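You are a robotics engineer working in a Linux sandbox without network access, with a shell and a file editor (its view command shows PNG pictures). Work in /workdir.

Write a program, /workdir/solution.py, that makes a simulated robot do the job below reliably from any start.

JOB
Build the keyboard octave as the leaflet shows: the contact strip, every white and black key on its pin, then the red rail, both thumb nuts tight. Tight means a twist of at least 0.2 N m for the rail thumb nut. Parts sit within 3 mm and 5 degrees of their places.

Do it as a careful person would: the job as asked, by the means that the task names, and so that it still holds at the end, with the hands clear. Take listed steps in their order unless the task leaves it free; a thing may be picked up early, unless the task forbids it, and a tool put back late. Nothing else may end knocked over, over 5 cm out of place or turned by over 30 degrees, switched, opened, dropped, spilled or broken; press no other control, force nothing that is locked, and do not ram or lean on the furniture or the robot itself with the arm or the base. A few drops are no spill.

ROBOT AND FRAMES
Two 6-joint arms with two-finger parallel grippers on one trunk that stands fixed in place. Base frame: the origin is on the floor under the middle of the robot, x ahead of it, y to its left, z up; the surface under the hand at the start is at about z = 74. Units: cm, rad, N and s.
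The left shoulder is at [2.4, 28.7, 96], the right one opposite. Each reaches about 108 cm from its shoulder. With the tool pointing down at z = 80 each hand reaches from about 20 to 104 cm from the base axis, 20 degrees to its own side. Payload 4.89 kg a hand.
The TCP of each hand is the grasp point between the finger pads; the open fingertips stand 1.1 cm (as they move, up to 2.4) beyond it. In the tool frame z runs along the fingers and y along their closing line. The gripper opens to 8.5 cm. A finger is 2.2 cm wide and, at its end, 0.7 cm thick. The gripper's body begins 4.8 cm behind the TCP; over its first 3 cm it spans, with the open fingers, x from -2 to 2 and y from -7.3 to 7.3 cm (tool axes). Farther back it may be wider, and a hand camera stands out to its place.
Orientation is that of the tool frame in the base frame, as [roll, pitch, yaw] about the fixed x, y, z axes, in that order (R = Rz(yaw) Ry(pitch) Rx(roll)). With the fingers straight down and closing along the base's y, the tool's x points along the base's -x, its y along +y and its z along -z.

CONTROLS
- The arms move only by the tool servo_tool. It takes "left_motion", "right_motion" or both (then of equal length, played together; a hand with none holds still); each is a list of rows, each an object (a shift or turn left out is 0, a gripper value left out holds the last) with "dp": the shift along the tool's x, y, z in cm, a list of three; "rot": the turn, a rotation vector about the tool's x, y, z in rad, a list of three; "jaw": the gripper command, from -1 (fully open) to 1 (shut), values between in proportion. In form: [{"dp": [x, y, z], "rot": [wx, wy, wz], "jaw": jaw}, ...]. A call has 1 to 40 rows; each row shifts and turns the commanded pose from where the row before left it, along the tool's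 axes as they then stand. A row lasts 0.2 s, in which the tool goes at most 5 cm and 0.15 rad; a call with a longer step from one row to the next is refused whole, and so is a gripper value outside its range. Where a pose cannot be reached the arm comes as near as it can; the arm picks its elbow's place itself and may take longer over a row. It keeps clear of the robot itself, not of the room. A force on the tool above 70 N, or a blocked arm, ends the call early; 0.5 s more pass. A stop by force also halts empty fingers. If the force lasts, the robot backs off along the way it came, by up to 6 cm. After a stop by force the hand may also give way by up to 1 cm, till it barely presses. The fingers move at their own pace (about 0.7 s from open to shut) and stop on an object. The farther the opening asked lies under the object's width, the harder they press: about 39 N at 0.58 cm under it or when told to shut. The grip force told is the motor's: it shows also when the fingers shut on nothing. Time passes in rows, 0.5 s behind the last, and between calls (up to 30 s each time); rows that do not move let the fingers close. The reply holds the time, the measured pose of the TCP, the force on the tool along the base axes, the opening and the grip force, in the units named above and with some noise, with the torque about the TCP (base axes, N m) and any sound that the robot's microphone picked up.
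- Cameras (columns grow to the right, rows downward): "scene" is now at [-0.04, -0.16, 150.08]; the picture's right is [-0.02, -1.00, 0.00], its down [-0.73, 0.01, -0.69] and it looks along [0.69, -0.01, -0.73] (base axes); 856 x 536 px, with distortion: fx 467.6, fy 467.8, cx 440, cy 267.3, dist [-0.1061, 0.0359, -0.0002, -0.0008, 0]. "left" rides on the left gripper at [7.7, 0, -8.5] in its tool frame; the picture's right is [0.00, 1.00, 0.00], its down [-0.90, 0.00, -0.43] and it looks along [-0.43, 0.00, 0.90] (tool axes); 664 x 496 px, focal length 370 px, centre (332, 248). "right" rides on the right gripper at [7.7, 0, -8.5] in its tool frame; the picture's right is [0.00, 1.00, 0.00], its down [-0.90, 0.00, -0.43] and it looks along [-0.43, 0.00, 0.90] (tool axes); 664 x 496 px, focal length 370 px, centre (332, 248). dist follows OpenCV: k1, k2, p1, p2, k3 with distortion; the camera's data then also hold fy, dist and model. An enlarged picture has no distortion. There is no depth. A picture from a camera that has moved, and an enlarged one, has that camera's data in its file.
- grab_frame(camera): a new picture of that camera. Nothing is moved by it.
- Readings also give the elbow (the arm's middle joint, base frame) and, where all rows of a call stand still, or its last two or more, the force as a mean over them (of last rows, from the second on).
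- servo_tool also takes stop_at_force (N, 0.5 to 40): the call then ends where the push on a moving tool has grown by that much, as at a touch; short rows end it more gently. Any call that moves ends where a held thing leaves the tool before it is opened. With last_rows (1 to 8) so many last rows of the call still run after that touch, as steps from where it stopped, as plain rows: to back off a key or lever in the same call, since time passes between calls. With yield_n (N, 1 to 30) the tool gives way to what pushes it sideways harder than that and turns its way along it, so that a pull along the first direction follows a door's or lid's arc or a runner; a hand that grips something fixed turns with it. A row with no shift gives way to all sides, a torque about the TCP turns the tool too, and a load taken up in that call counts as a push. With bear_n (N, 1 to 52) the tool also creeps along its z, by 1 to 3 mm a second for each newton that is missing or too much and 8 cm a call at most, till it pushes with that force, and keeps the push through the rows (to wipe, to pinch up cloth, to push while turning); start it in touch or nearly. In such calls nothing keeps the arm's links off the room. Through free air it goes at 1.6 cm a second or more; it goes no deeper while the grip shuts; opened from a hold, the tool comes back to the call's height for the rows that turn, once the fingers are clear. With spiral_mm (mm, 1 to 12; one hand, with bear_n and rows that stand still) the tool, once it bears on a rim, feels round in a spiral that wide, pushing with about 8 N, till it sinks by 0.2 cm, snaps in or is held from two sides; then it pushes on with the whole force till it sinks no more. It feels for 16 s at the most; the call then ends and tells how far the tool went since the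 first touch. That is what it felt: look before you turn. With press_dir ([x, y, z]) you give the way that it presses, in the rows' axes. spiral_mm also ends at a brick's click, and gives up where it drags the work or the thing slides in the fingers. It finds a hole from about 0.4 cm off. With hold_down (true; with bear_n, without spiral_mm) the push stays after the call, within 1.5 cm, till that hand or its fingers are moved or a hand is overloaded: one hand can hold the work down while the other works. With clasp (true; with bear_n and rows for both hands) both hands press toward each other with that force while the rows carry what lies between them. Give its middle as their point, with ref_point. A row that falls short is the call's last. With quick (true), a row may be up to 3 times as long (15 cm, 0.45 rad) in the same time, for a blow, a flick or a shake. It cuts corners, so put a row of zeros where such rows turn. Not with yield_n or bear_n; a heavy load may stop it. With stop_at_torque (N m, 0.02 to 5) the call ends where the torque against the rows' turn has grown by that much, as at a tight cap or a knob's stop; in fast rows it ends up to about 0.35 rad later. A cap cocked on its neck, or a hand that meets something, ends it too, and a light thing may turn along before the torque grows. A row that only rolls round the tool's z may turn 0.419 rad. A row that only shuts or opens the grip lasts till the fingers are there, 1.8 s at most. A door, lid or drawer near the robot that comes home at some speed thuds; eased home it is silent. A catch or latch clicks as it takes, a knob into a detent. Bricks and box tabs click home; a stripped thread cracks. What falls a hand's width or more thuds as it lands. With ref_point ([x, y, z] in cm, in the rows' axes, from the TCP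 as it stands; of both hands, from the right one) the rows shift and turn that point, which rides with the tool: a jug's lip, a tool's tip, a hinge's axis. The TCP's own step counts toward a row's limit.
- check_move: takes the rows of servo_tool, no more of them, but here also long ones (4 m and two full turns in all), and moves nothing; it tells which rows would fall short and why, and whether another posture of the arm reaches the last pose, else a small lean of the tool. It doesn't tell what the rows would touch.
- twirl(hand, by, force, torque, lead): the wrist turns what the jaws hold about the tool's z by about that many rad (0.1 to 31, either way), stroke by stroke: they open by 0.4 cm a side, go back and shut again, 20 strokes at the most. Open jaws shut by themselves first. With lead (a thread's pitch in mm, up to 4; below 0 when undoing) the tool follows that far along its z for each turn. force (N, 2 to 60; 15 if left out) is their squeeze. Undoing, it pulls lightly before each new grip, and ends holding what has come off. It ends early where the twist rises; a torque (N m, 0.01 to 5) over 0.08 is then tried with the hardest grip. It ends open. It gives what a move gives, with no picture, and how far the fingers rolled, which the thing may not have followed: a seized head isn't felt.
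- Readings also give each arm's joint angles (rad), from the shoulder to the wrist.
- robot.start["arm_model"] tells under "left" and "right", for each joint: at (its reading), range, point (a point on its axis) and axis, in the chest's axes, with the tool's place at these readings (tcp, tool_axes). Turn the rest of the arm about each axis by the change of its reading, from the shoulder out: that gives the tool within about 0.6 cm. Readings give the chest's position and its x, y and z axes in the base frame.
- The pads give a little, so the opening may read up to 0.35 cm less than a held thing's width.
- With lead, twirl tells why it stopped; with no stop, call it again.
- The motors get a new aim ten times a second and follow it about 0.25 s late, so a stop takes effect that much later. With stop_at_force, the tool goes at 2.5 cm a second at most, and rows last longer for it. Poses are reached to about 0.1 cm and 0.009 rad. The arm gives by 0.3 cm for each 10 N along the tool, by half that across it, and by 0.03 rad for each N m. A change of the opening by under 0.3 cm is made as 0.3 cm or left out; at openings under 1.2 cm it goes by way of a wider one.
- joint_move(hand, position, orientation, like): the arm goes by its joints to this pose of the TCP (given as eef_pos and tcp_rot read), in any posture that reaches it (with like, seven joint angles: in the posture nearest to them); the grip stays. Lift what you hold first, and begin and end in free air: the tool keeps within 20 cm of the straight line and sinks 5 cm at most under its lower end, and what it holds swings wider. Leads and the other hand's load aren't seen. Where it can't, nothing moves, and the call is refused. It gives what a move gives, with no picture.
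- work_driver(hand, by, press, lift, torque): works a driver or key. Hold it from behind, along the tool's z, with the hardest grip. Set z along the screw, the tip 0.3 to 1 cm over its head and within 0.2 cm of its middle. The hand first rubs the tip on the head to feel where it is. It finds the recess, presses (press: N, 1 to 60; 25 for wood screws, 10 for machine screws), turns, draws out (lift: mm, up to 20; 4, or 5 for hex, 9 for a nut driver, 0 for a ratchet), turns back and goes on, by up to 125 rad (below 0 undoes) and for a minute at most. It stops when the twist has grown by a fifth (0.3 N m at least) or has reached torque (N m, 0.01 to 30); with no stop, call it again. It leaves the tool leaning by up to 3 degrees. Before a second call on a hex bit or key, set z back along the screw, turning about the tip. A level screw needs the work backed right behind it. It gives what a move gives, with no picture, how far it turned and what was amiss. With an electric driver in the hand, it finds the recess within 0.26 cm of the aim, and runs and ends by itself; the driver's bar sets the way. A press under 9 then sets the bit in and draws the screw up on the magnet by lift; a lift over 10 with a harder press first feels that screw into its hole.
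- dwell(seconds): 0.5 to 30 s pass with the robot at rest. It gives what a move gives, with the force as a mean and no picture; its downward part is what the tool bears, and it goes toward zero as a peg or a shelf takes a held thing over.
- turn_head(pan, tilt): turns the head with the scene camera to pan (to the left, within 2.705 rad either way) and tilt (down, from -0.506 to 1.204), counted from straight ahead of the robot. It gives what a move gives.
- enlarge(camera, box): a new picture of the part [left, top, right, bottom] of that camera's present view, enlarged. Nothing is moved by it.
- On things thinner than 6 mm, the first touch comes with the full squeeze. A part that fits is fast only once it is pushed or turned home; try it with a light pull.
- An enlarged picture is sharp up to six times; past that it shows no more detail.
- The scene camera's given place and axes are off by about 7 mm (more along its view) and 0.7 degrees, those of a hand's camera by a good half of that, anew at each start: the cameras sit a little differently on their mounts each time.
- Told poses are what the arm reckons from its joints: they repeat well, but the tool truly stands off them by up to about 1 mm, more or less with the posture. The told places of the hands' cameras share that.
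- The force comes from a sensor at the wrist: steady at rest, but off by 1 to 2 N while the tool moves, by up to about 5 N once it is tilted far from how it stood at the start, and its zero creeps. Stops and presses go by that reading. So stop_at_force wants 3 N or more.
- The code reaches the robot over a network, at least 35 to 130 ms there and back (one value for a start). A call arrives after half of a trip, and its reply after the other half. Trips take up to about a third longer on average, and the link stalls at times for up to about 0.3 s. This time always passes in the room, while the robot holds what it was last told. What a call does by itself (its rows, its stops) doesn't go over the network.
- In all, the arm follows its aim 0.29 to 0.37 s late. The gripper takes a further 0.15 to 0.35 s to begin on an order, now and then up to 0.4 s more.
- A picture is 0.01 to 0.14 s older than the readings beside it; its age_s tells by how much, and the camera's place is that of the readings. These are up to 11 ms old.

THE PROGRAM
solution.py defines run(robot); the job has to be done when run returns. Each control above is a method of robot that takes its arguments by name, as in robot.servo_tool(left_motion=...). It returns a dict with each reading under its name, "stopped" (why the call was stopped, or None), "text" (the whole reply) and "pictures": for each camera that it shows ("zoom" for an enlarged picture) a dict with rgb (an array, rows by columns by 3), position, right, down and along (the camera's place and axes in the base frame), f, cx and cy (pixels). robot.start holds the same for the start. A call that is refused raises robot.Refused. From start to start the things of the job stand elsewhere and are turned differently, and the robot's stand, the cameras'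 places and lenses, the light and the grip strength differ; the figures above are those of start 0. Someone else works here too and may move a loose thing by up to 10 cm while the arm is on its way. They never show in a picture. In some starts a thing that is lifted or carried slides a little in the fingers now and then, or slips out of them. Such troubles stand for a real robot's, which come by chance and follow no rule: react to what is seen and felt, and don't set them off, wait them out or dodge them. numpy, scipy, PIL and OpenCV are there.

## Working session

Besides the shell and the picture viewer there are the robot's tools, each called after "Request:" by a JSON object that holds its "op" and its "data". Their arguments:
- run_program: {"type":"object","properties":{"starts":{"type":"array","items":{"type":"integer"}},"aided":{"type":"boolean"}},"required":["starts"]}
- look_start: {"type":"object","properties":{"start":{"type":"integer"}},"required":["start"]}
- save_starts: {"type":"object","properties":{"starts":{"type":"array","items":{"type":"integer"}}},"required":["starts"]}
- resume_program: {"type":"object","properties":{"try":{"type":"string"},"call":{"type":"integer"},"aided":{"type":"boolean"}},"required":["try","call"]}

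Start 0 reads:
clock: 0.0
left_eef_pos: [61.38, 13.06, 101.5]
left_tcp_rot: [-3.142, 0.0, 3.14]
left_force: [0.0, 0.0, 0.0]
left_ft_torque: [0.0, 0.0, 0.0]
left_grip_width: 8.51
left_finger_force: 0.1
left_joint angles: [0.265, 0.318, 0.0, 1.529, 1.847, 1.571, 0.265]
left_elbow: [18.7, 37.78, 136.39]
right_eef_pos: [63.06, -37.13, 105.83]
right_tcp_rot: [-3.136, 0.0, 3.138]
right_force: [0.0, 0.0, 0.0]
right_ft_torque: [0.0, 0.0, 0.0]
right_grip_width: 8.51
right_finger_force: 0.2
right_joint angles: [-0.148, 0.173, 0.0, 1.6, 1.773, 1.574, -0.145]
right_elbow: [13.29, -42.41, 137.9]
chest position: [0.0, 0.02, 96.0]
chest axes: [[1.0, -0.0004, 0.0], [0.0004, 1.0, 0.0], [0.0, 0.0, 1.0]]
head pan, tilt: [-0.019, 0.813]
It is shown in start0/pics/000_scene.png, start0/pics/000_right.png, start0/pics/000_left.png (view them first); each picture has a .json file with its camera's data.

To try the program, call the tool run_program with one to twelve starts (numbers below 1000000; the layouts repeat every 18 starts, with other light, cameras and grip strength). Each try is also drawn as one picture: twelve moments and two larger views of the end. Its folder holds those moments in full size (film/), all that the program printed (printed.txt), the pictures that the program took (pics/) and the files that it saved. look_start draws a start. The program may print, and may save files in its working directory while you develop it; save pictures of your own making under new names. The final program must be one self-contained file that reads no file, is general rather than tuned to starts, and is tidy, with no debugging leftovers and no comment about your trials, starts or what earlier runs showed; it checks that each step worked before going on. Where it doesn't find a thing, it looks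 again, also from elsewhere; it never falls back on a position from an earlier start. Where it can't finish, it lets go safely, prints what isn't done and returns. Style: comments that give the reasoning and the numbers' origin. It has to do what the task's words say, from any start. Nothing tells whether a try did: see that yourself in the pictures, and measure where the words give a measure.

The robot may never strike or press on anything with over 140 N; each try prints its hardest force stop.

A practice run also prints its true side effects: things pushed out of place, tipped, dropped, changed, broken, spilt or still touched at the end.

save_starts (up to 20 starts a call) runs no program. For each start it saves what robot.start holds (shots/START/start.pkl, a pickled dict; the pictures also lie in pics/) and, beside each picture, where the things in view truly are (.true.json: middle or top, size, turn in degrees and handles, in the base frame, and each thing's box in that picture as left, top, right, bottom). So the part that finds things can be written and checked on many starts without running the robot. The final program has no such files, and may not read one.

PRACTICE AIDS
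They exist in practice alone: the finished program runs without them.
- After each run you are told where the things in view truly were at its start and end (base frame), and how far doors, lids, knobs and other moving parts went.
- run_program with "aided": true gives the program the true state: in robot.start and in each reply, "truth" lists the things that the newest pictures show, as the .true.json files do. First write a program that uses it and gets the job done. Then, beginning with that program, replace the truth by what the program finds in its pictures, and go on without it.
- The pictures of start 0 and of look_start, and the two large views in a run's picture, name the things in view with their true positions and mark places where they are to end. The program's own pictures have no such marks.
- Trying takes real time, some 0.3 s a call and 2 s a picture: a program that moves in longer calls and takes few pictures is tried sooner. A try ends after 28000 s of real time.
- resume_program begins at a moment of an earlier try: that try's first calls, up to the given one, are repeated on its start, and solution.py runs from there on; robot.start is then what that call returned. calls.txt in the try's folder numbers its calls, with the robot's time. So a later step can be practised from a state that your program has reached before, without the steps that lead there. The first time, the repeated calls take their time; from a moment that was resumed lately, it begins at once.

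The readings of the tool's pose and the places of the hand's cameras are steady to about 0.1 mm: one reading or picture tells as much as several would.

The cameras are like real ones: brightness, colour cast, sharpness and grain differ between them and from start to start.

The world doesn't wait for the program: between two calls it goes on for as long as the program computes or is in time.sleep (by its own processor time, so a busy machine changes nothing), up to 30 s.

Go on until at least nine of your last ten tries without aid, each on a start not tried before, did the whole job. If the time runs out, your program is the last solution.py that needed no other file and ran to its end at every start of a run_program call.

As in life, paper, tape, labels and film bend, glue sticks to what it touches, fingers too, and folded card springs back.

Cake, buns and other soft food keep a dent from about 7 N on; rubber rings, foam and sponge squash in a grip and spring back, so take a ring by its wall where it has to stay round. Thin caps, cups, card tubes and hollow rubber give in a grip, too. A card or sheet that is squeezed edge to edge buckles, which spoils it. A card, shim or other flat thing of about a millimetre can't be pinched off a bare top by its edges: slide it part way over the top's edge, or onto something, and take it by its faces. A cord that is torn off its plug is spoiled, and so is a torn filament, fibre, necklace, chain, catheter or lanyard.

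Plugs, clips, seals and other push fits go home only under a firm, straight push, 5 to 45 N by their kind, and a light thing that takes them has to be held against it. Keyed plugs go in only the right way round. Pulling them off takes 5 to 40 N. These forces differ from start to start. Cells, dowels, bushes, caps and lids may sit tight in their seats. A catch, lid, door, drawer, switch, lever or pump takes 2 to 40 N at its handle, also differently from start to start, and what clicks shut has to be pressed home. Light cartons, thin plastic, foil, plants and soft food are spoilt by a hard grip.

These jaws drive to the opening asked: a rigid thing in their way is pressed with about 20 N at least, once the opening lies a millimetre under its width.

```bash
cd /workdir; ls -laR . | head -50; for f in start0/pics/*.json; do echo $f; cat $f; echo; done; nproc; free -g; python3 -c "import cv2, scipy, numpy; print(cv2.__version__, scipy.__version__, numpy.__version__)"
```

```text
.:
total 16
drwxr-xr-x  4 agent agent 4096 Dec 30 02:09 .
drwxr-xr-x 22 root  root  4096 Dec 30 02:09 ..
drwxr-xr-x  2 agent agent 4096 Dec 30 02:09 pics
drwxr-xr-x  3 agent agent 4096 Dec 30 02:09 start0

./pics:
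total 8
drwxr-xr-x 2 agent agent 4096 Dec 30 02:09 .
drwxr-xr-x 4 agent agent 4096 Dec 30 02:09 ..

./start0:
total 12
drwxr-xr-x 3 agent agent 4096 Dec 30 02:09 .
drwxr-xr-x 4 agent agent 4096 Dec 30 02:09 ..
drwxr-xr-x 2 agent agent 4096 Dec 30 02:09 pics

./start0/pics:
total 1656
drwxr-xr-x 2 agent agent   4096 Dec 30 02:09 .
drwxr-xr-x 3 agent agent   4096 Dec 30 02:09 ..
-rw-r--r-- 1 agent agent    192 Jan  1  1970 000_left.json
-rw-r--r-- 1 agent agent 484043 Jan  1  1970 000_left.png
-rw-r--r-- 1 agent agent    196 Jan  1  1970 000_right.json
-rw-r--r-- 1 agent agent 490257 Jan  1  1970 000_right.png
-rw-r--r-- 1 agent agent    277 Jan  1  1970 000_scene.json
-rw-r--r-- 1 agent agent 694153 Jan  1  1970 000_scene.png
start0/pics/000_left.json
{"position": [53.69, 13.03, 109.95], "right": [0.0018, 1.0, 0.0004], "down": [0.9026, -0.0019, 0.4304], "along": [0.4304, -0.0005, -0.9026], "f": 369.6, "cx": 332.0, "cy": 248.0, "age_s": 0.1}
start0/pics/000_right.json
{"position": [55.31, -37.03, 114.25], "right": [0.0054, 1.0, -0.0038], "down": [0.9023, -0.0032, 0.4312], "along": [0.4311, -0.0057, -0.9023], "f": 369.6, "cx": 332.0, "cy": 248.0, "age_s": 0.087}
start0/pics/000_scene.json
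{"position": [-0.04, -0.16, 150.08], "right": [-0.0194, -0.9998, 0.0], "down": [-0.7268, 0.0141, -0.6867], "along": [0.6866, -0.0133, -0.7269], "f": 467.6, "cx": 440.0, "cy": 267.3, "fy": 467.8, "dist": [-0.1061, 0.0359, -0.0002, -0.0008, 0], "model": "radial", "age_s": 0.108}
2
               total        used        free      shared  buff/cache   available
Mem:               3           0           3           0           0           3
Swap:              0           0           0
4.12.0 1.16.1 2.3.5
```

View /workdir/start0/pics/000_scene.png

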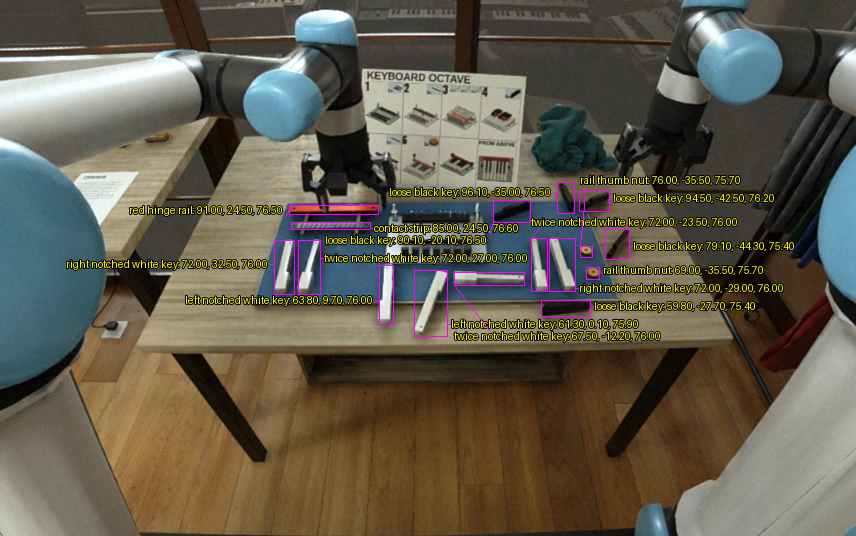

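View /workdir/start0/pics/000_right.png

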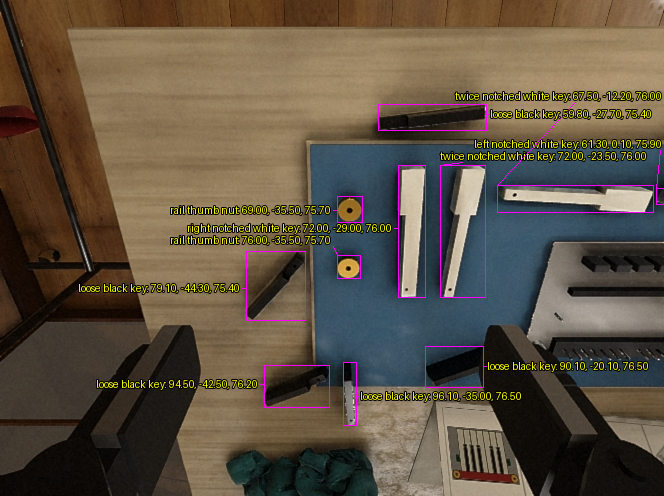

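View /workdir/start0/pics/000_left.png

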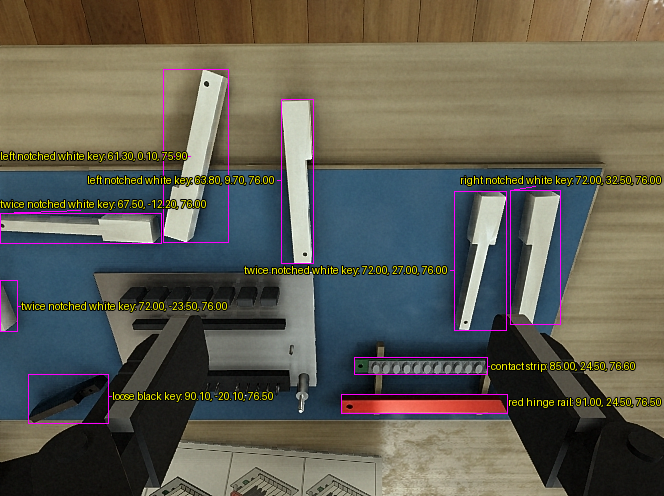

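Request:
{"op": "save_starts", "data": {"starts": [0,1,2,3,4,5,6,7,8,9,10,11,12,13,14,15,16,17]}}

```text
shots/0: start.pkl, pics/000_scene.true.json, pics/000_right.true.json, pics/000_left.true.json
shots/1: start.pkl, pics/000_scene.true.json, pics/000_right.true.json, pics/000_left.true.json
shots/2: start.pkl, pics/000_scene.true.json, pics/000_right.true.json, pics/000_left.true.json
shots/3: start.pkl, pics/000_scene.true.json, pics/000_right.true.json, pics/000_left.true.json
shots/4: start.pkl, pics/000_scene.true.json, pics/000_right.true.json, pics/000_left.true.json
shots/5: start.pkl, pics/000_scene.true.json, pics/000_right.true.json, pics/000_left.true.json
shots/6: start.pkl, pics/000_scene.true.json, pics/000_right.true.json, pics/000_left.true.json
shots/7: start.pkl, pics/000_scene.true.json, pics/000_right.true.json, pics/000_left.true.json
shots/8: start.pkl, pics/000_scene.true.json, pics/000_right.true.json, pics/000_left.true.json
shots/9: start.pkl, pics/000_scene.true.json, pics/000_right.true.json, pics/000_left.true.json
shots/10: start.pkl, pics/000_scene.true.json, pics/000_right.true.json, pics/000_left.true.json
shots/11: start.pkl, pics/000_scene.true.json, pics/000_right.true.json, pics/000_left.true.json
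shots/12: start.pkl, pics/000_scene.true.json, pics/000_right.true.json, pics/000_left.true.json
shots/13: start.pkl, pics/000_scene.true.json, pics/000_right.true.json, pics/000_left.true.json
shots/14: start.pkl, pics/000_scene.true.json, pics/000_right.true.json, pics/000_left.true.json
shots/15: start.pkl, pics/000_scene.true.json, pics/000_right.true.json, pics/000_left.true.json
shots/16: start.pkl, pics/000_scene.true.json, pics/000_right.true.json, pics/000_left.true.json
shots/17: start.pkl, pics/000_scene.true.json, pics/000_right.true.json, pics/000_left.true.json
```

Request:
{"op": "look_start", "data": {"start": 1}}

```text
clock: 0.0
left_eef_pos: [50.48, 32.62, 104.72]
left_tcp_rot: [-3.142, 0.0, 3.14]
left_force: [0.0, 0.0, 0.0]
left_ft_torque: [0.0, 0.0, 0.0]
left_grip_width: 8.51
left_finger_force: 0.0
left_joint angles: [-0.093, -0.11, 0.0, 1.922, 1.812, 1.571, -0.093]
left_elbow: [1.37, 40.9, 138.21]
right_eef_pos: [54.23, -14.14, 103.76]
right_tcp_rot: [3.141, 0.0, 3.14]
right_force: [0.0, 0.0, 0.0]
right_ft_torque: [0.0, 0.0, 0.0]
right_grip_width: 8.51
right_finger_force: 0.0
right_joint angles: [0.281, 0.147, 0.0, 1.684, 1.831, 1.571, 0.283]
right_elbow: [11.68, -39.61, 138.0]
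chest position: [-0.0, -0.02, 95.99]
chest axes: [[1.0, -0.0004, 0.0], [0.0004, 1.0, 0.0], [0.0, 0.0, 1.0]]
head pan, tilt: [0.155, 0.801]
pictures: runs/002_start1/pics/000_scene.png, runs/002_start1/pics/000_right.png, runs/002_start1/pics/000_left.png
```

```bash
cd /workdir; cat shots/0/pics/000_scene.true.json; echo; python3 -c "
import pickle
d=pickle.load(open('shots/0/start.pkl','rb'))
for k,v in d.items():
    if k=='pictures':
        for c,p in v.items(): print(c,{a:(b if a!='rgb' else b.shape) for a,b in p.items()})
    else: print(k,v)
"
```

```text
{"time_s": 0.0, "things": [{"name": "contact strip", "centre": [85.0, 24.5, 76.6], "size": [19.0, 2.0, 0.9], "yaw": -90.0, "tilt": 0, "foot_top_z": [76.1, 77.0], "box": [291, 222, 370, 229]}, {"name": "red hinge rail", "centre": [91.0, 24.5, 76.5], "size": [22.0, 2.2, 0.9], "yaw": -90.0, "tilt": 0, "foot_top_z": [76.1, 77.0], "box": [289, 205, 378, 214]}, {"name": "right notched white key", "centre": [72.0, 32.5, 76.0], "size": [2.2, 15.0, 1.8], "yaw": -87.0, "tilt": 0, "foot_top_z": [75.1, 76.9], "box": [274, 240, 294, 294]}, {"name": "twice notched white key", "centre": [72.0, -23.5, 76.0], "size": [2.2, 15.0, 1.8], "yaw": -92.0, "tilt": 0, "foot_top_z": [75.1, 76.9], "box": [531, 238, 547, 291]}, {"name": "left notched white key", "centre": [61.3, 0.1, 75.9], "size": [2.2, 15.0, 1.8], "yaw": 72.0, "tilt": 8, "foot_top_z": [74.0, 77.8], "box": [414, 270, 447, 336]}, {"name": "right notched white key", "centre": [72.0, -29.0, 76.0], "size": [2.2, 15.0, 1.8], "yaw": -88.0, "tilt": 0, "foot_top_z": [75.1, 76.9], "box": [549, 238, 575, 291]}, {"name": "twice notched white key", "centre": [72.0, 27.0, 76.0], "size": [2.2, 15.0, 1.8], "yaw": -92.0, "tilt": 0, "foot_top_z": [75.1, 76.9], "box": [298, 240, 320, 294]},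 {"name": "twice notched white key", "centre": [67.5, -12.2, 76.0], "size": [2.2, 15.0, 1.8], "yaw": 177.0, "tilt": 0, "foot_top_z": [75.1, 76.9], "box": [454, 272, 524, 285]}, {"name": "left notched white key", "centre": [63.8, 9.7, 76.0], "size": [2.2, 15.0, 1.8], "yaw": -89.0, "tilt": 0, "foot_top_z": [75.1, 76.9], "box": [379, 265, 393, 324]}, {"name": "loose black key", "centre": [96.1, -35.0, 76.5], "size": [1.1, 10.1, 2.9], "yaw": -86.0, "tilt": 0, "foot_top_z": [75.1, 78.0], "box": [557, 182, 574, 213]}, {"name": "loose black key", "centre": [79.1, -44.3, 75.4], "size": [1.1, 10.1, 2.9], "yaw": 49.0, "tilt": 0, "foot_top_z": [74.0, 76.9], "box": [605, 229, 629, 259]}, {"name": "loose black key", "centre": [59.8, -27.7, 75.4], "size": [1.1, 10.1, 2.9], "yaw": -174.0, "tilt": 0, "foot_top_z": [74.0, 76.9], "box": [541, 300, 590, 316]}, {"name": "loose black key", "centre": [90.1, -20.1, 76.5], "size": [1.1, 10.1, 2.9], "yaw": 26.0, "tilt": 0, "foot_top_z": [75.1, 78.0], "box": [493, 200, 530, 222]}, {"name": "loose black key", "centre": [94.5, -42.5, 76.2], "size": [1.1, 10.1, 2.9], "yaw": 33.0, "tilt": 9, "foot_top_z": [74.0, 78.3], "box": [579, 191, 609, 211]}, {"name": "rail thumb nut", "centre": [69.0, -35.5, 75.7], "size": [2.6, 2.6, 1.3], "yaw": -90.0, "tilt": 0, "foot_top_z": [75.1, 76.4], "box": [586, 267, 599, 279]}, {"name": "rail thumb nut", "centre": [76.0, -35.5, 75.7], "size": [2.6, 2.6, 1.3], "yaw": -90.0, "tilt": 0, "foot_top_z": [75.1, 76.4], "box": [580, 246, 592, 257]}]}
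stopped None
text clock: 0.0
left_eef_pos: [61.38, 13.06, 101.5]
left_tcp_rot: [-3.142, 0.0, 3.14]
left_force: [0.0, 0.0, 0.0]
left_ft_torque: [0.0, 0.0, 0.0]
left_grip_width: 8.51
left_finger_force: 0.1
left_joint angles: [0.265, 0.318, 0.0, 1.529, 1.847, 1.571, 0.265]
left_elbow: [18.7, 37.78, 136.39]
right_eef_pos: [63.06, -37.13, 105.83]
right_tcp_rot: [-3.136, 0.0, 3.138]
right_force: [0.0, 0.0, 0.0]
right_ft_torque: [0.0, 0.0, 0.0]
right_grip_width: 8.51
right_finger_force: 0.2
right_joint angles: [-0.148, 0.173, 0.0, 1.6, 1.773, 1.574, -0.145]
right_elbow: [13.29, -42.41, 137.9]
chest position: [0.0, 0.02, 96.0]
chest axes: [[1.0, -0.0004, 0.0], [0.0004, 1.0, 0.0], [0.0, 0.0, 1.0]]
head pan, tilt: [-0.019, 0.813]
clock 0.0
left_eef_pos [61.38, 13.06, 101.5]
left_tcp_rot [-3.142, 0.0, 3.14]
left_force [0.0, 0.0, 0.0]
left_ft_torque [0.0, 0.0, 0.0]
left_grip_width 8.51
left_finger_force 0.1
left_joint angles [0.265, 0.318, 0.0, 1.529, 1.847, 1.571, 0.265]
left_elbow [18.7, 37.78, 136.39]
right_eef_pos [63.06, -37.13, 105.83]
right_tcp_rot [-3.136, 0.0, 3.138]
right_force [0.0, 0.0, 0.0]
right_ft_torque [0.0, 0.0, 0.0]
right_grip_width 8.51
right_finger_force 0.2
right_joint angles [-0.148, 0.173, 0.0, 1.6, 1.773, 1.574, -0.145]
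right_elbow [13.29, -42.41, 137.9]
chest position [0.0, 0.02, 96.0]
chest axes [[1.0, -0.0004, 0.0], [0.0004, 1.0, 0.0], [0.0, 0.0, 1.0]]
head pan, tilt [-0.019, 0.813]
scene {'position': array([-4.0000e-02, -1.6000e-01,  1.5008e+02]), 'right': array([-0.0194, -0.9998,  0.    ]), 'down': array([-0.7268,  0.0141, -0.6867]), 'along': array([ 0.6866, -0.0133, -0.7269]), 'f': 467.6, 'cx': 440.0, 'cy': 267.3, 'fy': 467.8, 'dist': array([-0.1061,  0.0359, -0.0002, -0.0008,  0.    ]), 'model': 'radial', 'age_s': 0.108, 'rgb': (536, 856, 3)}
right {'position': array([ 55.31, -37.03, 114.25]), 'right': array([ 0.0054,  1.    , -0.0038]), 'down': array([ 0.9023, -0.0032,  0.4312]), 'along': array([ 0.4311, -0.0057, -0.9023]), 'f': 369.6, 'cx': 332.0, 'cy': 248.0, 'age_s': 0.087, 'rgb': (496, 664, 3)}
left {'position': array([ 53.69,  13.03, 109.95]), 'right': array([1.8e-03, 1.0e+00, 4.0e-04]), 'down': array([ 0.9026, -0.0019,  0.4304]), 'along': array([ 4.304e-01, -5.000e-04, -9.026e-01]), 'f': 369.6, 'cx': 332.0, 'cy': 248.0, 'age_s': 0.1, 'rgb': (496, 664, 3)}
arm_model {'left': {'at': [0.26494, 0.31817, 0.0, 1.52821, 1.84638, 1.57062, 0.26442], 'range': [[-2.96706, 2.96706], [-1.65806, 1.95477], [0.0, 0.0], [0.03491, 2.86234], [-1.15192, 4.76475], [-2.96706, 2.96706], [-3.05433, 3.05433]], 'point': [[6.0, 42.0, 0.0], [2.39, 28.68, 0.0], [2.39, 28.68, 0.0], [18.65, 37.84, 40.37], [55.06, 27.96, 29.7], [51.73, 15.71, 29.7], [61.38, 13.09, 19.7]], 'axis': [[0.0, 0.0, -1.0], [0.2619, 0.9651, 0.0], [0.0, 0.0, 0.0], [0.2619, 0.9651, 0.0], [-0.2619, -0.9651, 0.0], [0.9651, -0.2619, 0.0], [0.0, 0.0002, 1.0]], 'slides': [False, False, False, False, False, False, False], 'tcp': [61.38, 13.08, 5.49], 'tool_axes': [[-1.0, 0.0005, 0.0], [0.0005, 1.0, -0.0002], [0.0, -0.0002, -1.0]]}, 'right':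 {'at': [-0.14888, 0.17226, 0.0, 1.60012, 1.7736, 1.57499, -0.14504], 'range': [[-2.96706, 2.96706], [-1.65806, 1.95477], [0.0, 0.0], [0.03491, 2.86234], [-1.15192, 4.76475], [-2.96706, 2.96706], [-3.05433, 3.05433]], 'point': [[6.0, -42.0, 0.0], [8.05, -28.35, 0.0], [8.05, -28.35, 0.0], [13.31, -42.39, 41.87], [51.29, -48.09, 34.02], [53.18, -35.53, 34.02], [63.07, -37.06, 24.04]], 'axis': [[0.0, 0.0, 1.0], [0.1484, 0.9889, 0.0], [0.0, 0.0, 0.0], [0.1484, 0.9889, 0.0], [-0.1484, -0.9889, 0.0], [-0.9889, 0.1484, -0.0012], [0.0006, -0.0044, -1.0]], 'slides': [False, False, False, False, False, False, False], 'tcp': [63.08, -37.12, 9.83], 'tool_axes': [[-1.0, 0.0039, -0.0006], [0.0039, 1.0, -0.0044], [0.0006, -0.0044, -1.0]]}}
```

View /workdir/runs/002_start1/pics/000_scene.png

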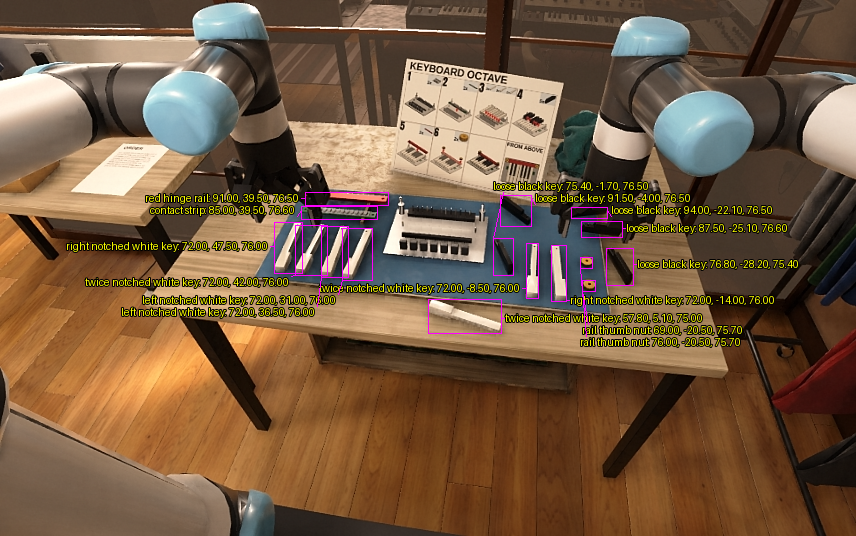

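```bash
cd /workdir; python3 -c "
import json
for s in range(18):
    print('---',s)
    seen={}
    for c in ['scene','left','right']:
        d=json.load(open(f'shots/{s}/pics/000_{c}.true.json'))
        for t in d['things']:
            seen[(t['name'],tuple(t['centre']))]=t
    for k,t in sorted(seen.items()):
        print('  ',t['name'][:22].ljust(22),t['centre'],t['yaw'],t['tilt'],t['foot_top_z'], t['size'] if s<1 or t['size'] not in ([2.2,15.0,1.8],[1.1,10.1,2.9],[2.6,2.6,1.3],[19.0,2.0,0.9],[22.0,2.2,0.9]) else '')
"
```

```text
--- 0
   contact strip          [85.0, 24.5, 76.6] -90.0 0 [76.1, 77.0] [19.0, 2.0, 0.9]
   left notched white key [61.3, 0.1, 75.9] 72.0 8 [74.0, 77.8] [2.2, 15.0, 1.8]
   left notched white key [63.8, 9.7, 76.0] -89.0 0 [75.1, 76.9] [2.2, 15.0, 1.8]
   loose black key        [59.8, -27.7, 75.4] -174.0 0 [74.0, 76.9] [1.1, 10.1, 2.9]
   loose black key        [79.1, -44.3, 75.4] 49.0 0 [74.0, 76.9] [1.1, 10.1, 2.9]
   loose black key        [90.1, -20.1, 76.5] 26.0 0 [75.1, 78.0] [1.1, 10.1, 2.9]
   loose black key        [94.5, -42.5, 76.2] 33.0 9 [74.0, 78.3] [1.1, 10.1, 2.9]
   loose black key        [96.1, -35.0, 76.5] -86.0 0 [75.1, 78.0] [1.1, 10.1, 2.9]
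   rail thumb nut         [69.0, -35.5, 75.7] -90.0 0 [75.1, 76.4] [2.6, 2.6, 1.3]
   rail thumb nut         [76.0, -35.5, 75.7] -90.0 0 [75.1, 76.4] [2.6, 2.6, 1.3]
   red hinge rail         [91.0, 24.5, 76.5] -90.0 0 [76.1, 77.0] [22.0, 2.2, 0.9]
   right notched white ke [72.0, -29.0, 76.0] -88.0 0 [75.1, 76.9] [2.2, 15.0, 1.8]
   right notched white ke [72.0, 32.5, 76.0] -87.0 0 [75.1, 76.9] [2.2, 15.0, 1.8]
   twice notched white ke [67.5, -12.2, 76.0] 177.0 0 [75.1, 76.9] [2.2, 15.0, 1.8]
   twice notched white ke [72.0, -23.5, 76.0] -92.0 0 [75.1, 76.9] [2.2, 15.0, 1.8]
   twice notched white ke [72.0, 27.0, 76.0] -92.0 0 [75.1, 76.9] [2.2, 15.0, 1.8]
--- 1
   contact strip          [85.0, 39.5, 76.6] -90.0 0 [76.1, 77.0] 
   left notched white key [72.0, 31.0, 76.0] -93.0 0 [75.1, 76.9] 
   left notched white key [72.0, 36.5, 76.0] -88.0 0 [75.1, 76.9] 
   loose black key        [75.4, -1.7, 76.5] -68.0 0 [75.1, 78.0] 
   loose black key        [76.8, -28.2, 75.4] -71.0 0 [74.0, 76.9] 
   loose black key        [87.5, -25.1, 76.6] 11.0 13 [74.0, 79.1] 
   loose black key        [91.5, -4.0, 76.5] 135.0 0 [75.1, 78.0] 
   loose black key        [94.0, -22.1, 76.5] -164.0 0 [75.1, 78.0] 
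   rail thumb nut         [69.0, -20.5, 75.7] -90.0 0 [75.1, 76.4] 
   rail thumb nut         [76.0, -20.5, 75.7] -90.0 0 [75.1, 76.4] 
   red hinge rail         [91.0, 39.5, 76.5] -90.0 0 [76.1, 77.0] 
   right notched white ke [72.0, -14.0, 76.0] -88.0 0 [75.1, 76.9] 
   right notched white ke [72.0, 47.5, 76.0] -87.0 0 [75.1, 76.9] 
   twice notched white ke [57.8, 5.1, 75.0] 78.0 90 [73.4, 76.5] 
   twice notched white ke [72.0, -8.5, 76.0] -92.0 0 [75.1, 76.9] 
   twice notched white ke [72.0, 42.0, 76.0] -92.0 0 [75.1, 76.9] 
--- 2
   contact strip          [85.0, 29.5, 76.6] -90.0 0 [76.1, 77.0] 
   left notched white key [72.0, 26.5, 76.0] -88.0 0 [75.1, 76.9] 
   left notched white key [75.9, 46.8, 74.9] 91.0 0 [74.0, 75.8] 
   loose black key        [77.4, -40.0, 75.4] 70.0 0 [74.0, 76.9] 
   loose black key        [86.9, -27.6, 76.5] -32.0 0 [75.1, 78.0] 
   loose black key        [89.4, -17.1, 76.5] 61.0 0 [75.1, 78.0] 
   loose black key        [90.3, -38.6, 74.6] -24.0 90 [74.0, 75.1] 
   loose black key        [94.6, -3.4, 76.5] -47.0 0 [75.1, 78.0] 
   rail thumb nut         [69.0, -30.5, 75.7] -90.0 0 [75.1, 76.4] 
   rail thumb nut         [76.0, -30.5, 75.7] -90.0 0 [75.1, 76.4] 
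   red hinge rail         [91.0, 29.5, 76.5] -90.0 0 [76.1, 77.0] 
   right notched white ke [72.0, -24.0, 76.0] -88.0 0 [75.1, 76.9] 
   right notched white ke [72.0, 37.5, 76.0] -87.0 0 [75.1, 76.9] 
   twice notched white ke [59.2, -3.5, 75.7] 113.0 6 [74.0, 77.4] 
   twice notched white ke [72.0, -13.0, 76.0] -87.0 0 [75.1, 76.9] 
   twice notched white ke [72.0, 32.0, 76.0] -92.0 0 [75.1, 76.9] 
--- 3
   contact strip          [85.0, 29.5, 76.6] -90.0 0 [76.1, 77.0] 
   left notched white key [59.8, 10.9, 75.7] -118.0 7 [74.0, 77.5] 
   left notched white key [72.0, 26.5, 76.0] -88.0 0 [75.1, 76.9] 
   loose black key        [66.0, -5.9, 76.5] 129.0 0 [75.1, 78.0] 
   loose black key        [88.4, -40.8, 74.6] 1.0 90 [74.0, 75.1] 
   loose black key        [90.2, -20.9, 76.5] -41.0 0 [75.1, 78.0] 
   loose black key        [95.1, -34.2, 76.5] -118.0 0 [75.1, 78.0] 
   loose black key        [98.3, -22.6, 74.6] 4.0 90 [74.0, 75.1] 
   rail thumb nut         [69.0, -30.5, 75.7] -90.0 0 [75.1, 76.4] 
   rail thumb nut         [76.0, -30.5, 75.7] -90.0 0 [75.1, 76.4] 
   red hinge rail         [91.0, 29.5, 76.5] -90.0 0 [76.1, 77.0] 
   right notched white ke [72.0, -24.0, 76.0] -88.0 0 [75.1, 76.9] 
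   right notched white ke [72.0, 37.5, 76.0] -87.0 0 [75.1, 76.9] 
   twice notched white ke [72.0, -18.5, 76.0] -92.0 0 [75.1, 76.9] 
   twice notched white ke [72.0, -13.0, 76.0] -87.0 0 [75.1, 76.9] 
   twice notched white ke [72.0, 32.0, 76.0] -92.0 0 [75.1, 76.9] 
--- 4
   contact strip          [85.0, 24.5, 76.6] -90.0 0 [76.1, 77.0] 
   left notched white key [60.2, 4.3, 75.8] 68.0 7 [74.0, 77.6] 
   left notched white key [72.0, 16.0, 76.0] -93.0 0 [75.1, 76.9] 
   loose black key        [75.7, -17.7, 76.5] -58.0 0 [75.1, 78.0] 
   loose black key        [76.9, -45.4, 75.4] -168.0 0 [74.0, 76.9] 
   loose black key        [90.4, -43.1, 76.1] 140.0 9 [74.0, 78.2] 
   loose black key        [95.3, -10.9, 76.5] 15.0 0 [75.1, 78.0] 
   loose black key        [98.0, -29.1, 76.1] -146.0 13 [74.0, 78.3] 
   rail thumb nut         [69.0, -35.5, 75.7] -90.0 0 [75.1, 76.4] 
   rail thumb nut         [76.0, -35.5, 75.7] -90.0 0 [75.1, 76.4] 
   red hinge rail         [91.0, 24.5, 76.5] -90.0 0 [76.1, 77.0] 
   right notched white ke [72.0, -29.0, 76.0] -88.0 0 [75.1, 76.9] 
   right notched white ke [72.0, 32.5, 76.0] -87.0 0 [75.1, 76.9] 
   twice notched white ke [59.0, -23.7, 74.9] -167.0 0 [74.0, 75.8] 
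   twice notched white ke [72.0, -23.5, 76.0] -92.0 0 [75.1, 76.9] 
   twice notched white ke [72.0, 27.0, 76.0] -92.0 0 [75.1, 76.9] 
--- 5
   contact strip          [90.0, 34.5, 76.6] -90.0 0 [76.1, 77.0] 
   left notched white key [65.7, 8.1, 75.8] 87.0 7 [74.0, 77.7] 
   left notched white key [79.4, 26.4, 76.0] -105.0 0 [75.1, 76.9] 
   loose black key        [73.0, -33.2, 75.4] -70.0 0 [74.0, 76.9] 
   loose black key        [86.7, -31.9, 75.4] 84.0 0 [74.0, 76.9] 
   loose black key        [93.5, -18.2, 76.5] 35.0 0 [75.1, 78.0] 
   loose black key        [97.5, -9.0, 76.5] 95.0 0 [75.1, 78.0] 
   loose black key        [104.2, -20.6, 75.4] -170.0 0 [74.0, 76.9] 
   rail thumb nut         [74.0, -25.5, 75.7] -90.0 0 [75.1, 76.4] 
   rail thumb nut         [81.0, -25.5, 75.7] -90.0 0 [75.1, 76.4] 
   red hinge rail         [96.0, 34.5, 76.5] -90.0 0 [76.1, 77.0] 
   right notched white ke [77.0, -19.0, 76.0] -88.0 0 [75.1, 76.9] 
   right notched white ke [77.0, 42.5, 76.0] -87.0 0 [75.1, 76.9] 
   twice notched white ke [70.0, -3.0, 76.0] -17.0 0 [75.1, 76.9] 
   twice notched white ke [77.0, -13.5, 76.0] -92.0 0 [75.1, 76.9] 
   twice notched white ke [77.0, 37.0, 76.0] -92.0 0 [75.1, 76.9] 
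--- 6
   contact strip          [85.0, 19.5, 76.6] -90.0 0 [76.1, 77.0] 
   left notched white key [59.3, 6.7, 75.7] -62.0 6 [74.0, 77.4] 
   left notched white key [66.8, 34.9, 74.9] 86.0 0 [74.0, 75.8] 
   loose black key        [80.0, -49.4, 75.4] 99.0 0 [74.0, 76.9] 
   loose black key        [87.6, -35.1, 76.5] 153.0 0 [75.1, 78.0] 
   loose black key        [88.5, -22.5, 76.5] -88.0 0 [75.1, 78.0] 
   loose black key        [97.3, -31.9, 76.3] 116.0 11 [74.0, 78.6] 
   loose black key        [97.6, -41.7, 76.3] -114.0 10 [74.0, 78.6] 
   rail thumb nut         [69.0, -40.5, 75.7] -90.0 0 [75.1, 76.4] 
   rail thumb nut         [76.0, -40.5, 75.7] -90.0 0 [75.1, 76.4] 
   red hinge rail         [91.0, 19.5, 76.5] -90.0 0 [76.1, 77.0] 
   right notched white ke [72.0, -34.0, 76.0] -88.0 0 [75.1, 76.9] 
   right notched white ke [72.0, 27.5, 76.0] -87.0 0 [75.1, 76.9] 
   twice notched white ke [63.1, -17.6, 76.0] -155.0 0 [75.1, 76.9] 
   twice notched white ke [72.0, -28.5, 76.0] -92.0 0 [75.1, 76.9] 
   twice notched white ke [72.0, 22.0, 76.0] -92.0 0 [75.1, 76.9] 
--- 7
   contact strip          [85.0, 24.5, 76.6] -90.0 0 [76.1, 77.0] 
   left notched white key [57.5, -0.7, 75.0] 70.0 90 [73.4, 76.5] 
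   left notched white key [72.0, 21.5, 76.0] -88.0 0 [75.1, 76.9] 
   loose black key        [86.5, -20.0, 76.5] 90.0 0 [75.1, 78.0] 
   loose black key        [89.5, -27.9, 76.5] 88.0 0 [75.1, 78.0] 
   loose black key        [90.5, -39.9, 76.5] 102.0 0 [75.1, 78.0] 
   loose black key        [91.7, -33.7, 76.5] 105.0 0 [75.1, 78.0] 
   loose black key        [97.8, -8.7, 75.4] 174.0 0 [74.0, 76.9] 
   rail thumb nut         [69.0, -35.5, 75.7] -90.0 0 [75.1, 76.4] 
   rail thumb nut         [76.0, -35.5, 75.7] -90.0 0 [75.1, 76.4] 
   red hinge rail         [91.0, 24.5, 76.5] -90.0 0 [76.1, 77.0] 
   right notched white ke [72.0, -29.0, 76.0] -88.0 0 [75.1, 76.9] 
   right notched white ke [72.0, 32.5, 76.0] -87.0 0 [75.1, 76.9] 
   twice notched white ke [69.2, -16.1, 76.0] 95.0 0 [75.1, 76.9] 
   twice notched white ke [72.0, -23.5, 76.0] -92.0 0 [75.1, 76.9] 
   twice notched white ke [72.0, 27.0, 76.0] -92.0 0 [75.1, 76.9] 
--- 8
   contact strip          [90.0, 19.5, 76.6] -90.0 0 [76.1, 77.0] 
   left notched white key [66.0, 9.9, 75.9] -112.0 8 [74.0, 77.7] 
   left notched white key [77.0, 16.5, 76.0] -88.0 0 [75.1, 76.9] 
   loose black key        [71.9, -22.7, 76.5] -56.0 0 [75.1, 78.0] 
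   loose black key        [93.4, -40.5, 76.5] -88.0 0 [75.1, 78.0] 
   loose black key        [96.5, -26.7, 76.5] 60.0 0 [75.1, 78.0] 
   loose black key        [98.0, -48.7, 76.1] -157.0 8 [74.0, 78.2] 
   loose black key        [98.0, -14.6, 76.5] 8.0 0 [75.1, 78.0] 
   rail thumb nut         [74.0, -40.5, 75.7] -90.0 0 [75.1, 76.4] 
   rail thumb nut         [81.0, -40.5, 75.7] -90.0 0 [75.1, 76.4] 
   red hinge rail         [96.0, 19.5, 76.5] -90.0 0 [76.1, 77.0] 
   right notched white ke [77.0, -34.0, 76.0] -88.0 0 [75.1, 76.9] 
   right notched white ke [77.0, 27.5, 76.0] -87.0 0 [75.1, 76.9] 
   twice notched white ke [63.9, -2.7, 75.7] -126.0 6 [74.0, 77.3] 
   twice notched white ke [77.0, -28.5, 76.0] -92.0 0 [75.1, 76.9] 
   twice notched white ke [77.0, 22.0, 76.0] -92.0 0 [75.1, 76.9] 
--- 9
   contact strip          [85.0, 34.5, 76.6] -90.0 0 [76.1, 77.0] 
   left notched white key [59.8, 9.3, 75.8] -107.0 7 [74.0, 77.5] 
   left notched white key [62.8, 21.0, 76.0] 48.0 0 [75.1, 76.9] 
   loose black key        [64.3, -33.7, 75.4] -96.0 0 [74.0, 76.9] 
   loose black key        [79.2, -6.7, 76.5] 97.0 0 [75.1, 78.0] 
   loose black key        [92.2, -10.0, 76.5] 13.0 0 [75.1, 78.0] 
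   loose black key        [92.6, -20.3, 76.5] -72.0 0 [75.1, 78.0] 
   loose black key        [94.4, 17.3, 76.5] 179.0 0 [75.1, 78.0] 
   rail thumb nut         [69.0, -25.5, 75.7] -90.0 0 [75.1, 76.4] 
   rail thumb nut         [76.0, -25.5, 75.7] -90.0 0 [75.1, 76.4] 
   red hinge rail         [91.0, 34.5, 76.5] -90.0 0 [76.1, 77.0] 
   right notched white ke [72.0, -19.0, 76.0] -88.0 0 [75.1, 76.9] 
   right notched white ke [72.0, 42.5, 76.0] -87.0 0 [75.1, 76.9] 
   twice notched white ke [63.4, -8.0, 76.0] -75.0 0 [75.1, 76.9] 
   twice notched white ke [72.0, 37.0, 76.0] -92.0 0 [75.1, 76.9] 
   twice notched white ke [87.1, -32.7, 74.9] 91.0 0 [74.0, 75.8] 
--- 10
   contact strip          [90.0, 24.5, 76.6] -90.0 0 [76.1, 77.0] 
   left notched white key [77.0, 16.0, 76.0] -93.0 0 [75.1, 76.9] 
   left notched white key [77.0, 21.5, 76.0] -88.0 0 [75.1, 76.9] 
   loose black key        [81.4, -44.4, 75.4] -131.0 0 [74.0, 76.9] 
   loose black key        [93.4, -26.5, 76.5] -89.0 0 [75.1, 78.0] 
   loose black key        [93.5, -22.0, 76.5] -92.0 0 [75.1, 78.0] 
   loose black key        [95.8, -44.2, 75.4] -127.0 0 [74.0, 76.9] 
   loose black key        [100.9, -14.3, 76.5] -25.0 0 [75.1, 78.0] 
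   rail thumb nut         [74.0, -35.5, 75.7] -90.0 0 [75.1, 76.4] 
   rail thumb nut         [81.0, -35.5, 75.7] -90.0 0 [75.1, 76.4] 
   red hinge rail         [96.0, 24.5, 76.5] -90.0 0 [76.1, 77.0] 
   right notched white ke [77.0, -29.0, 76.0] -88.0 0 [75.1, 76.9] 
   right notched white ke [77.0, 32.5, 76.0] -87.0 0 [75.1, 76.9] 
   twice notched white ke [65.2, -9.6, 75.7] -148.0 10 [74.0, 77.4] 
   twice notched white ke [77.0, -23.5, 76.0] -92.0 0 [75.1, 76.9] 
   twice notched white ke [77.0, 27.0, 76.0] -92.0 0 [75.1, 76.9] 
--- 11
   contact strip          [85.0, 29.5, 76.6] -90.0 0 [76.1, 77.0] 
   left notched white key [59.8, 11.2, 75.7] 52.0 8 [74.0, 77.5] 
   left notched white key [72.0, 26.5, 76.0] -88.0 0 [75.1, 76.9] 
   loose black key        [77.8, -12.0, 76.5] 95.0 0 [75.1, 78.0] 
   loose black key        [81.6, -39.1, 75.4] -63.0 0 [74.0, 76.9] 
   loose black key        [88.5, -17.0, 76.5] -92.0 0 [75.1, 78.0] 
   loose black key        [90.0, -24.2, 76.5] 131.0 0 [75.1, 78.0] 
   loose black key        [98.5, -34.2, 74.6] 138.0 90 [74.0, 75.1] 
   rail thumb nut         [69.0, -30.5, 75.7] -90.0 0 [75.1, 76.4] 
   rail thumb nut         [76.0, -30.5, 75.7] -90.0 0 [75.1, 76.4] 
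   red hinge rail         [91.0, 29.5, 76.5] -90.0 0 [76.1, 77.0] 
   right notched white ke [72.0, -24.0, 76.0] -88.0 0 [75.1, 76.9] 
   right notched white ke [72.0, 37.5, 76.0] -87.0 0 [75.1, 76.9] 
   twice notched white ke [59.7, -34.2, 74.9] -13.0 0 [74.0, 75.8] 
   twice notched white ke [72.0, -18.5, 76.0] -92.0 0 [75.1, 76.9] 
   twice notched white ke [72.0, 32.0, 76.0] -92.0 0 [75.1, 76.9] 
--- 12
   contact strip          [85.0, 24.5, 76.6] -90.0 0 [76.1, 77.0] 
   left notched white key [58.3, -5.8, 75.6] -48.0 6 [74.0, 77.2] 
   left notched white key [58.8, 14.9, 75.1] -92.0 90 [74.0, 76.3] 
   loose black key        [88.5, -44.7, 75.4] 92.0 0 [74.0, 76.9] 
   loose black key        [88.5, -26.5, 76.5] -89.0 0 [75.1, 78.0] 
   loose black key        [88.5, -22.0, 76.5] -92.0 0 [75.1, 78.0] 
   loose black key        [89.4, -16.7, 76.5] -85.0 0 [75.1, 78.0] 
   loose black key        [93.9, -36.8, 76.5] 155.0 0 [75.1, 78.0] 
   rail thumb nut         [69.0, -35.5, 75.7] -90.0 0 [75.1, 76.4] 
   rail thumb nut         [76.0, -35.5, 75.7] -90.0 0 [75.1, 76.4] 
   red hinge rail         [91.0, 24.5, 76.5] -90.0 0 [76.1, 77.0] 
   right notched white ke [72.0, -29.0, 76.0] -88.0 0 [75.1, 76.9] 
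   right notched white ke [72.0, 32.5, 76.0] -87.0 0 [75.1, 76.9] 
   twice notched white ke [66.9, -17.6, 76.0] -84.0 0 [75.1, 76.9] 
   twice notched white ke [72.0, -23.5, 76.0] -92.0 0 [75.1, 76.9] 
   twice notched white ke [72.0, 27.0, 76.0] -92.0 0 [75.1, 76.9] 
--- 13
   contact strip          [85.0, 34.5, 76.6] -90.0 0 [76.1, 77.0] 
   left notched white key [62.5, 26.3, 76.0] -108.0 0 [75.1, 76.9] 
   left notched white key [70.9, 50.3, 74.9] 87.0 0 [74.0, 75.8] 
   loose black key        [59.9, -19.5, 75.4] -16.0 0 [74.0, 76.9] 
   loose black key        [78.5, -32.2, 75.4] -93.0 0 [74.0, 76.9] 
   loose black key        [90.7, -34.8, 75.4] -88.0 0 [74.0, 76.9] 
   loose black key        [94.2, -7.0, 76.5] -172.0 0 [75.1, 78.0] 
   loose black key        [94.8, -26.3, 76.5] 1.0 0 [75.1, 78.0] 
   rail thumb nut         [69.0, -25.5, 75.7] -90.0 0 [75.1, 76.4] 
   rail thumb nut         [76.0, -25.5, 75.7] -90.0 0 [75.1, 76.4] 
   red hinge rail         [91.0, 34.5, 76.5] -90.0 0 [76.1, 77.0] 
   right notched white ke [72.0, -19.0, 76.0] -88.0 0 [75.1, 76.9] 
   right notched white ke [72.0, 42.5, 76.0] -87.0 0 [75.1, 76.9] 
   twice notched white ke [60.0, 7.8, 75.8] -122.0 7 [74.0, 77.5] 
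   twice notched white ke [72.0, -13.5, 76.0] -92.0 0 [75.1, 76.9] 
   twice notched white ke [72.0, 37.0, 76.0] -92.0 0 [75.1, 76.9] 
--- 14
   contact strip          [90.0, 24.5, 76.6] -90.0 0 [76.1, 77.0] 
   left notched white key [65.8, 3.4, 75.8] 63.0 8 [74.0, 77.7] 
   left notched white key [77.0, 21.5, 76.0] -88.0 0 [75.1, 76.9] 
   loose black key        [89.2, -43.8, 75.4] 118.0 0 [74.0, 76.9] 
   loose black key        [91.4, -30.5, 76.5] 158.0 0 [75.1, 78.0] 
   loose black key        [93.5, -22.0, 76.5] -92.0 0 [75.1, 78.0] 
   loose black key        [103.1, -29.5, 76.2] 66.0 9 [74.0, 78.4] 
   loose black key        [103.1, -9.2, 74.6] 158.0 90 [74.0, 75.1] 
   rail thumb nut         [74.0, -35.5, 75.7] -90.0 0 [75.1, 76.4] 
   rail thumb nut         [81.0, -35.5, 75.7] -90.0 0 [75.1, 76.4] 
   red hinge rail         [96.0, 24.5, 76.5] -90.0 0 [76.1, 77.0] 
   right notched white ke [77.0, -29.0, 76.0] -88.0 0 [75.1, 76.9] 
   right notched white ke [77.0, 32.5, 76.0] -87.0 0 [75.1, 76.9] 
   twice notched white ke [68.0, -12.6, 76.0] 116.0 0 [75.1, 76.9] 
   twice notched white ke [77.0, -23.5, 76.0] -92.0 0 [75.1, 76.9] 
   twice notched white ke [77.0, 27.0, 76.0] -92.0 0 [75.1, 76.9] 
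--- 15
   contact strip          [85.0, 34.5, 76.6] -90.0 0 [76.1, 77.0] 
   left notched white key [72.0, 31.5, 76.0] -88.0 0 [75.1, 76.9] 
   left notched white key [97.0, 37.5, 75.6] -171.0 30 [73.7, 77.4] 
   loose black key        [61.2, -14.5, 75.4] -180.0 0 [74.0, 76.9] 
   loose black key        [89.1, -5.4, 76.5] -83.0 0 [75.1, 78.0] 
   loose black key        [90.3, -33.7, 75.4] 117.0 0 [74.0, 76.9] 
   loose black key        [97.3, -28.3, 75.4] 2.0 0 [74.0, 76.9] 
   loose black key        [98.2, -5.4, 74.6] 2.0 90 [74.0, 75.1] 
   rail thumb nut         [69.0, -25.5, 75.7] -90.0 0 [75.1, 76.4] 
   rail thumb nut         [76.0, -25.5, 75.7] -90.0 0 [75.1, 76.4] 
   red hinge rail         [91.0, 34.5, 76.5] -90.0 0 [76.1, 77.0] 
   right notched white ke [72.0, -19.0, 76.0] -88.0 0 [75.1, 76.9] 
   right notched white ke [72.0, 42.5, 76.0] -87.0 0 [75.1, 76.9] 
   twice notched white ke [60.2, 4.3, 75.8] -121.0 7 [74.0, 77.6] 
   twice notched white ke [72.0, -13.5, 76.0] -92.0 0 [75.1, 76.9] 
   twice notched white ke [72.0, 37.0, 76.0] -92.0 0 [75.1, 76.9] 
--- 16
   contact strip          [85.0, 34.5, 76.6] -90.0 0 [76.1, 77.0] 
   left notched white key [62.2, 21.7, 76.0] -82.0 0 [75.1, 76.9] 
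   left notched white key [72.0, 31.5, 76.0] -88.0 0 [75.1, 76.9] 
   loose black key        [68.2, -32.7, 75.4] 77.0 0 [74.0, 76.9] 
   loose black key        [70.7, -1.7, 76.5] -6.0 0 [75.1, 78.0] 
   loose black key        [88.5, -7.5, 76.5] -88.0 0 [75.1, 78.0] 
   loose black key        [91.5, -31.9, 76.1] 61.0 14 [74.0, 78.2] 
   loose black key        [97.3, -21.5, 76.3] 73.0 11 [74.0, 78.7] 
   rail thumb nut         [69.0, -25.5, 75.7] -90.0 0 [75.1, 76.4] 
   rail thumb nut         [76.0, -25.5, 75.7] -90.0 0 [75.1, 76.4] 
   red hinge rail         [91.0, 34.5, 76.5] -90.0 0 [76.1, 77.0] 
   right notched white ke [72.0, -19.0, 76.0] -88.0 0 [75.1, 76.9] 
   right notched white ke [72.0, 42.5, 76.0] -87.0 0 [75.1, 76.9] 
   twice notched white ke [63.8, -1.8, 76.0] 21.0 0 [75.1, 76.9] 
   twice notched white ke [72.0, -13.5, 76.0] -92.0 0 [75.1, 76.9] 
   twice notched white ke [72.0, 37.0, 76.0] -92.0 0 [75.1, 76.9] 
--- 17
   contact strip          [90.0, 34.5, 76.6] -90.0 0 [76.1, 77.0] 
   left notched white key [77.0, 26.0, 76.0] -93.0 0 [75.1, 76.9] 
   left notched white key [77.0, 31.5, 76.0] -88.0 0 [75.1, 76.9] 
   loose black key        [87.7, -6.9, 76.5] 117.0 0 [75.1, 78.0] 
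   loose black key        [93.0, -23.6, 76.5] 162.0 0 [75.1, 78.0] 
   loose black key        [93.5, -12.0, 76.5] -92.0 0 [75.1, 78.0] 
   loose black key        [97.8, -2.7, 76.5] -8.0 0 [75.1, 78.0] 
   loose black key        [98.3, -29.2, 76.5] -166.0 0 [75.1, 78.0] 
   rail thumb nut         [74.0, -25.5, 75.7] -90.0 0 [75.1, 76.4] 
   rail thumb nut         [81.0, -25.5, 75.7] -90.0 0 [75.1, 76.4] 
   red hinge rail         [96.0, 34.5, 76.5] -90.0 0 [76.1, 77.0] 
   right notched white ke [77.0, -19.0, 76.0] -88.0 0 [75.1, 76.9] 
   right notched white ke [77.0, 42.5, 76.0] -87.0 0 [75.1, 76.9] 
   twice notched white ke [65.5, 11.2, 74.9] 178.0 0 [74.0, 75.8] 
   twice notched white ke [77.0, -13.5, 76.0] -92.0 0 [75.1, 76.9] 
   twice notched white ke [77.0, 37.0, 76.0] -92.0 0 [75.1, 76.9] 
```

```bash
cd /workdir; python3 -c "
import pickle, numpy as np
from PIL import Image
for part in range(3):
    ims=[]
    for s in range(part*6,part*6+6):
        d=pickle.load(open(f'shots/{s}/start.pkl','rb'))
        ims.append(d['pictures']['scene']['rgb'][:420])
    M=np.vstack([np.hstack(ims[i*2:i*2+2]) for i in range(3)])
    Image.fromarray(M).save(f'pics/scenes{part}.png')
"
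```

```text
(no output)
```

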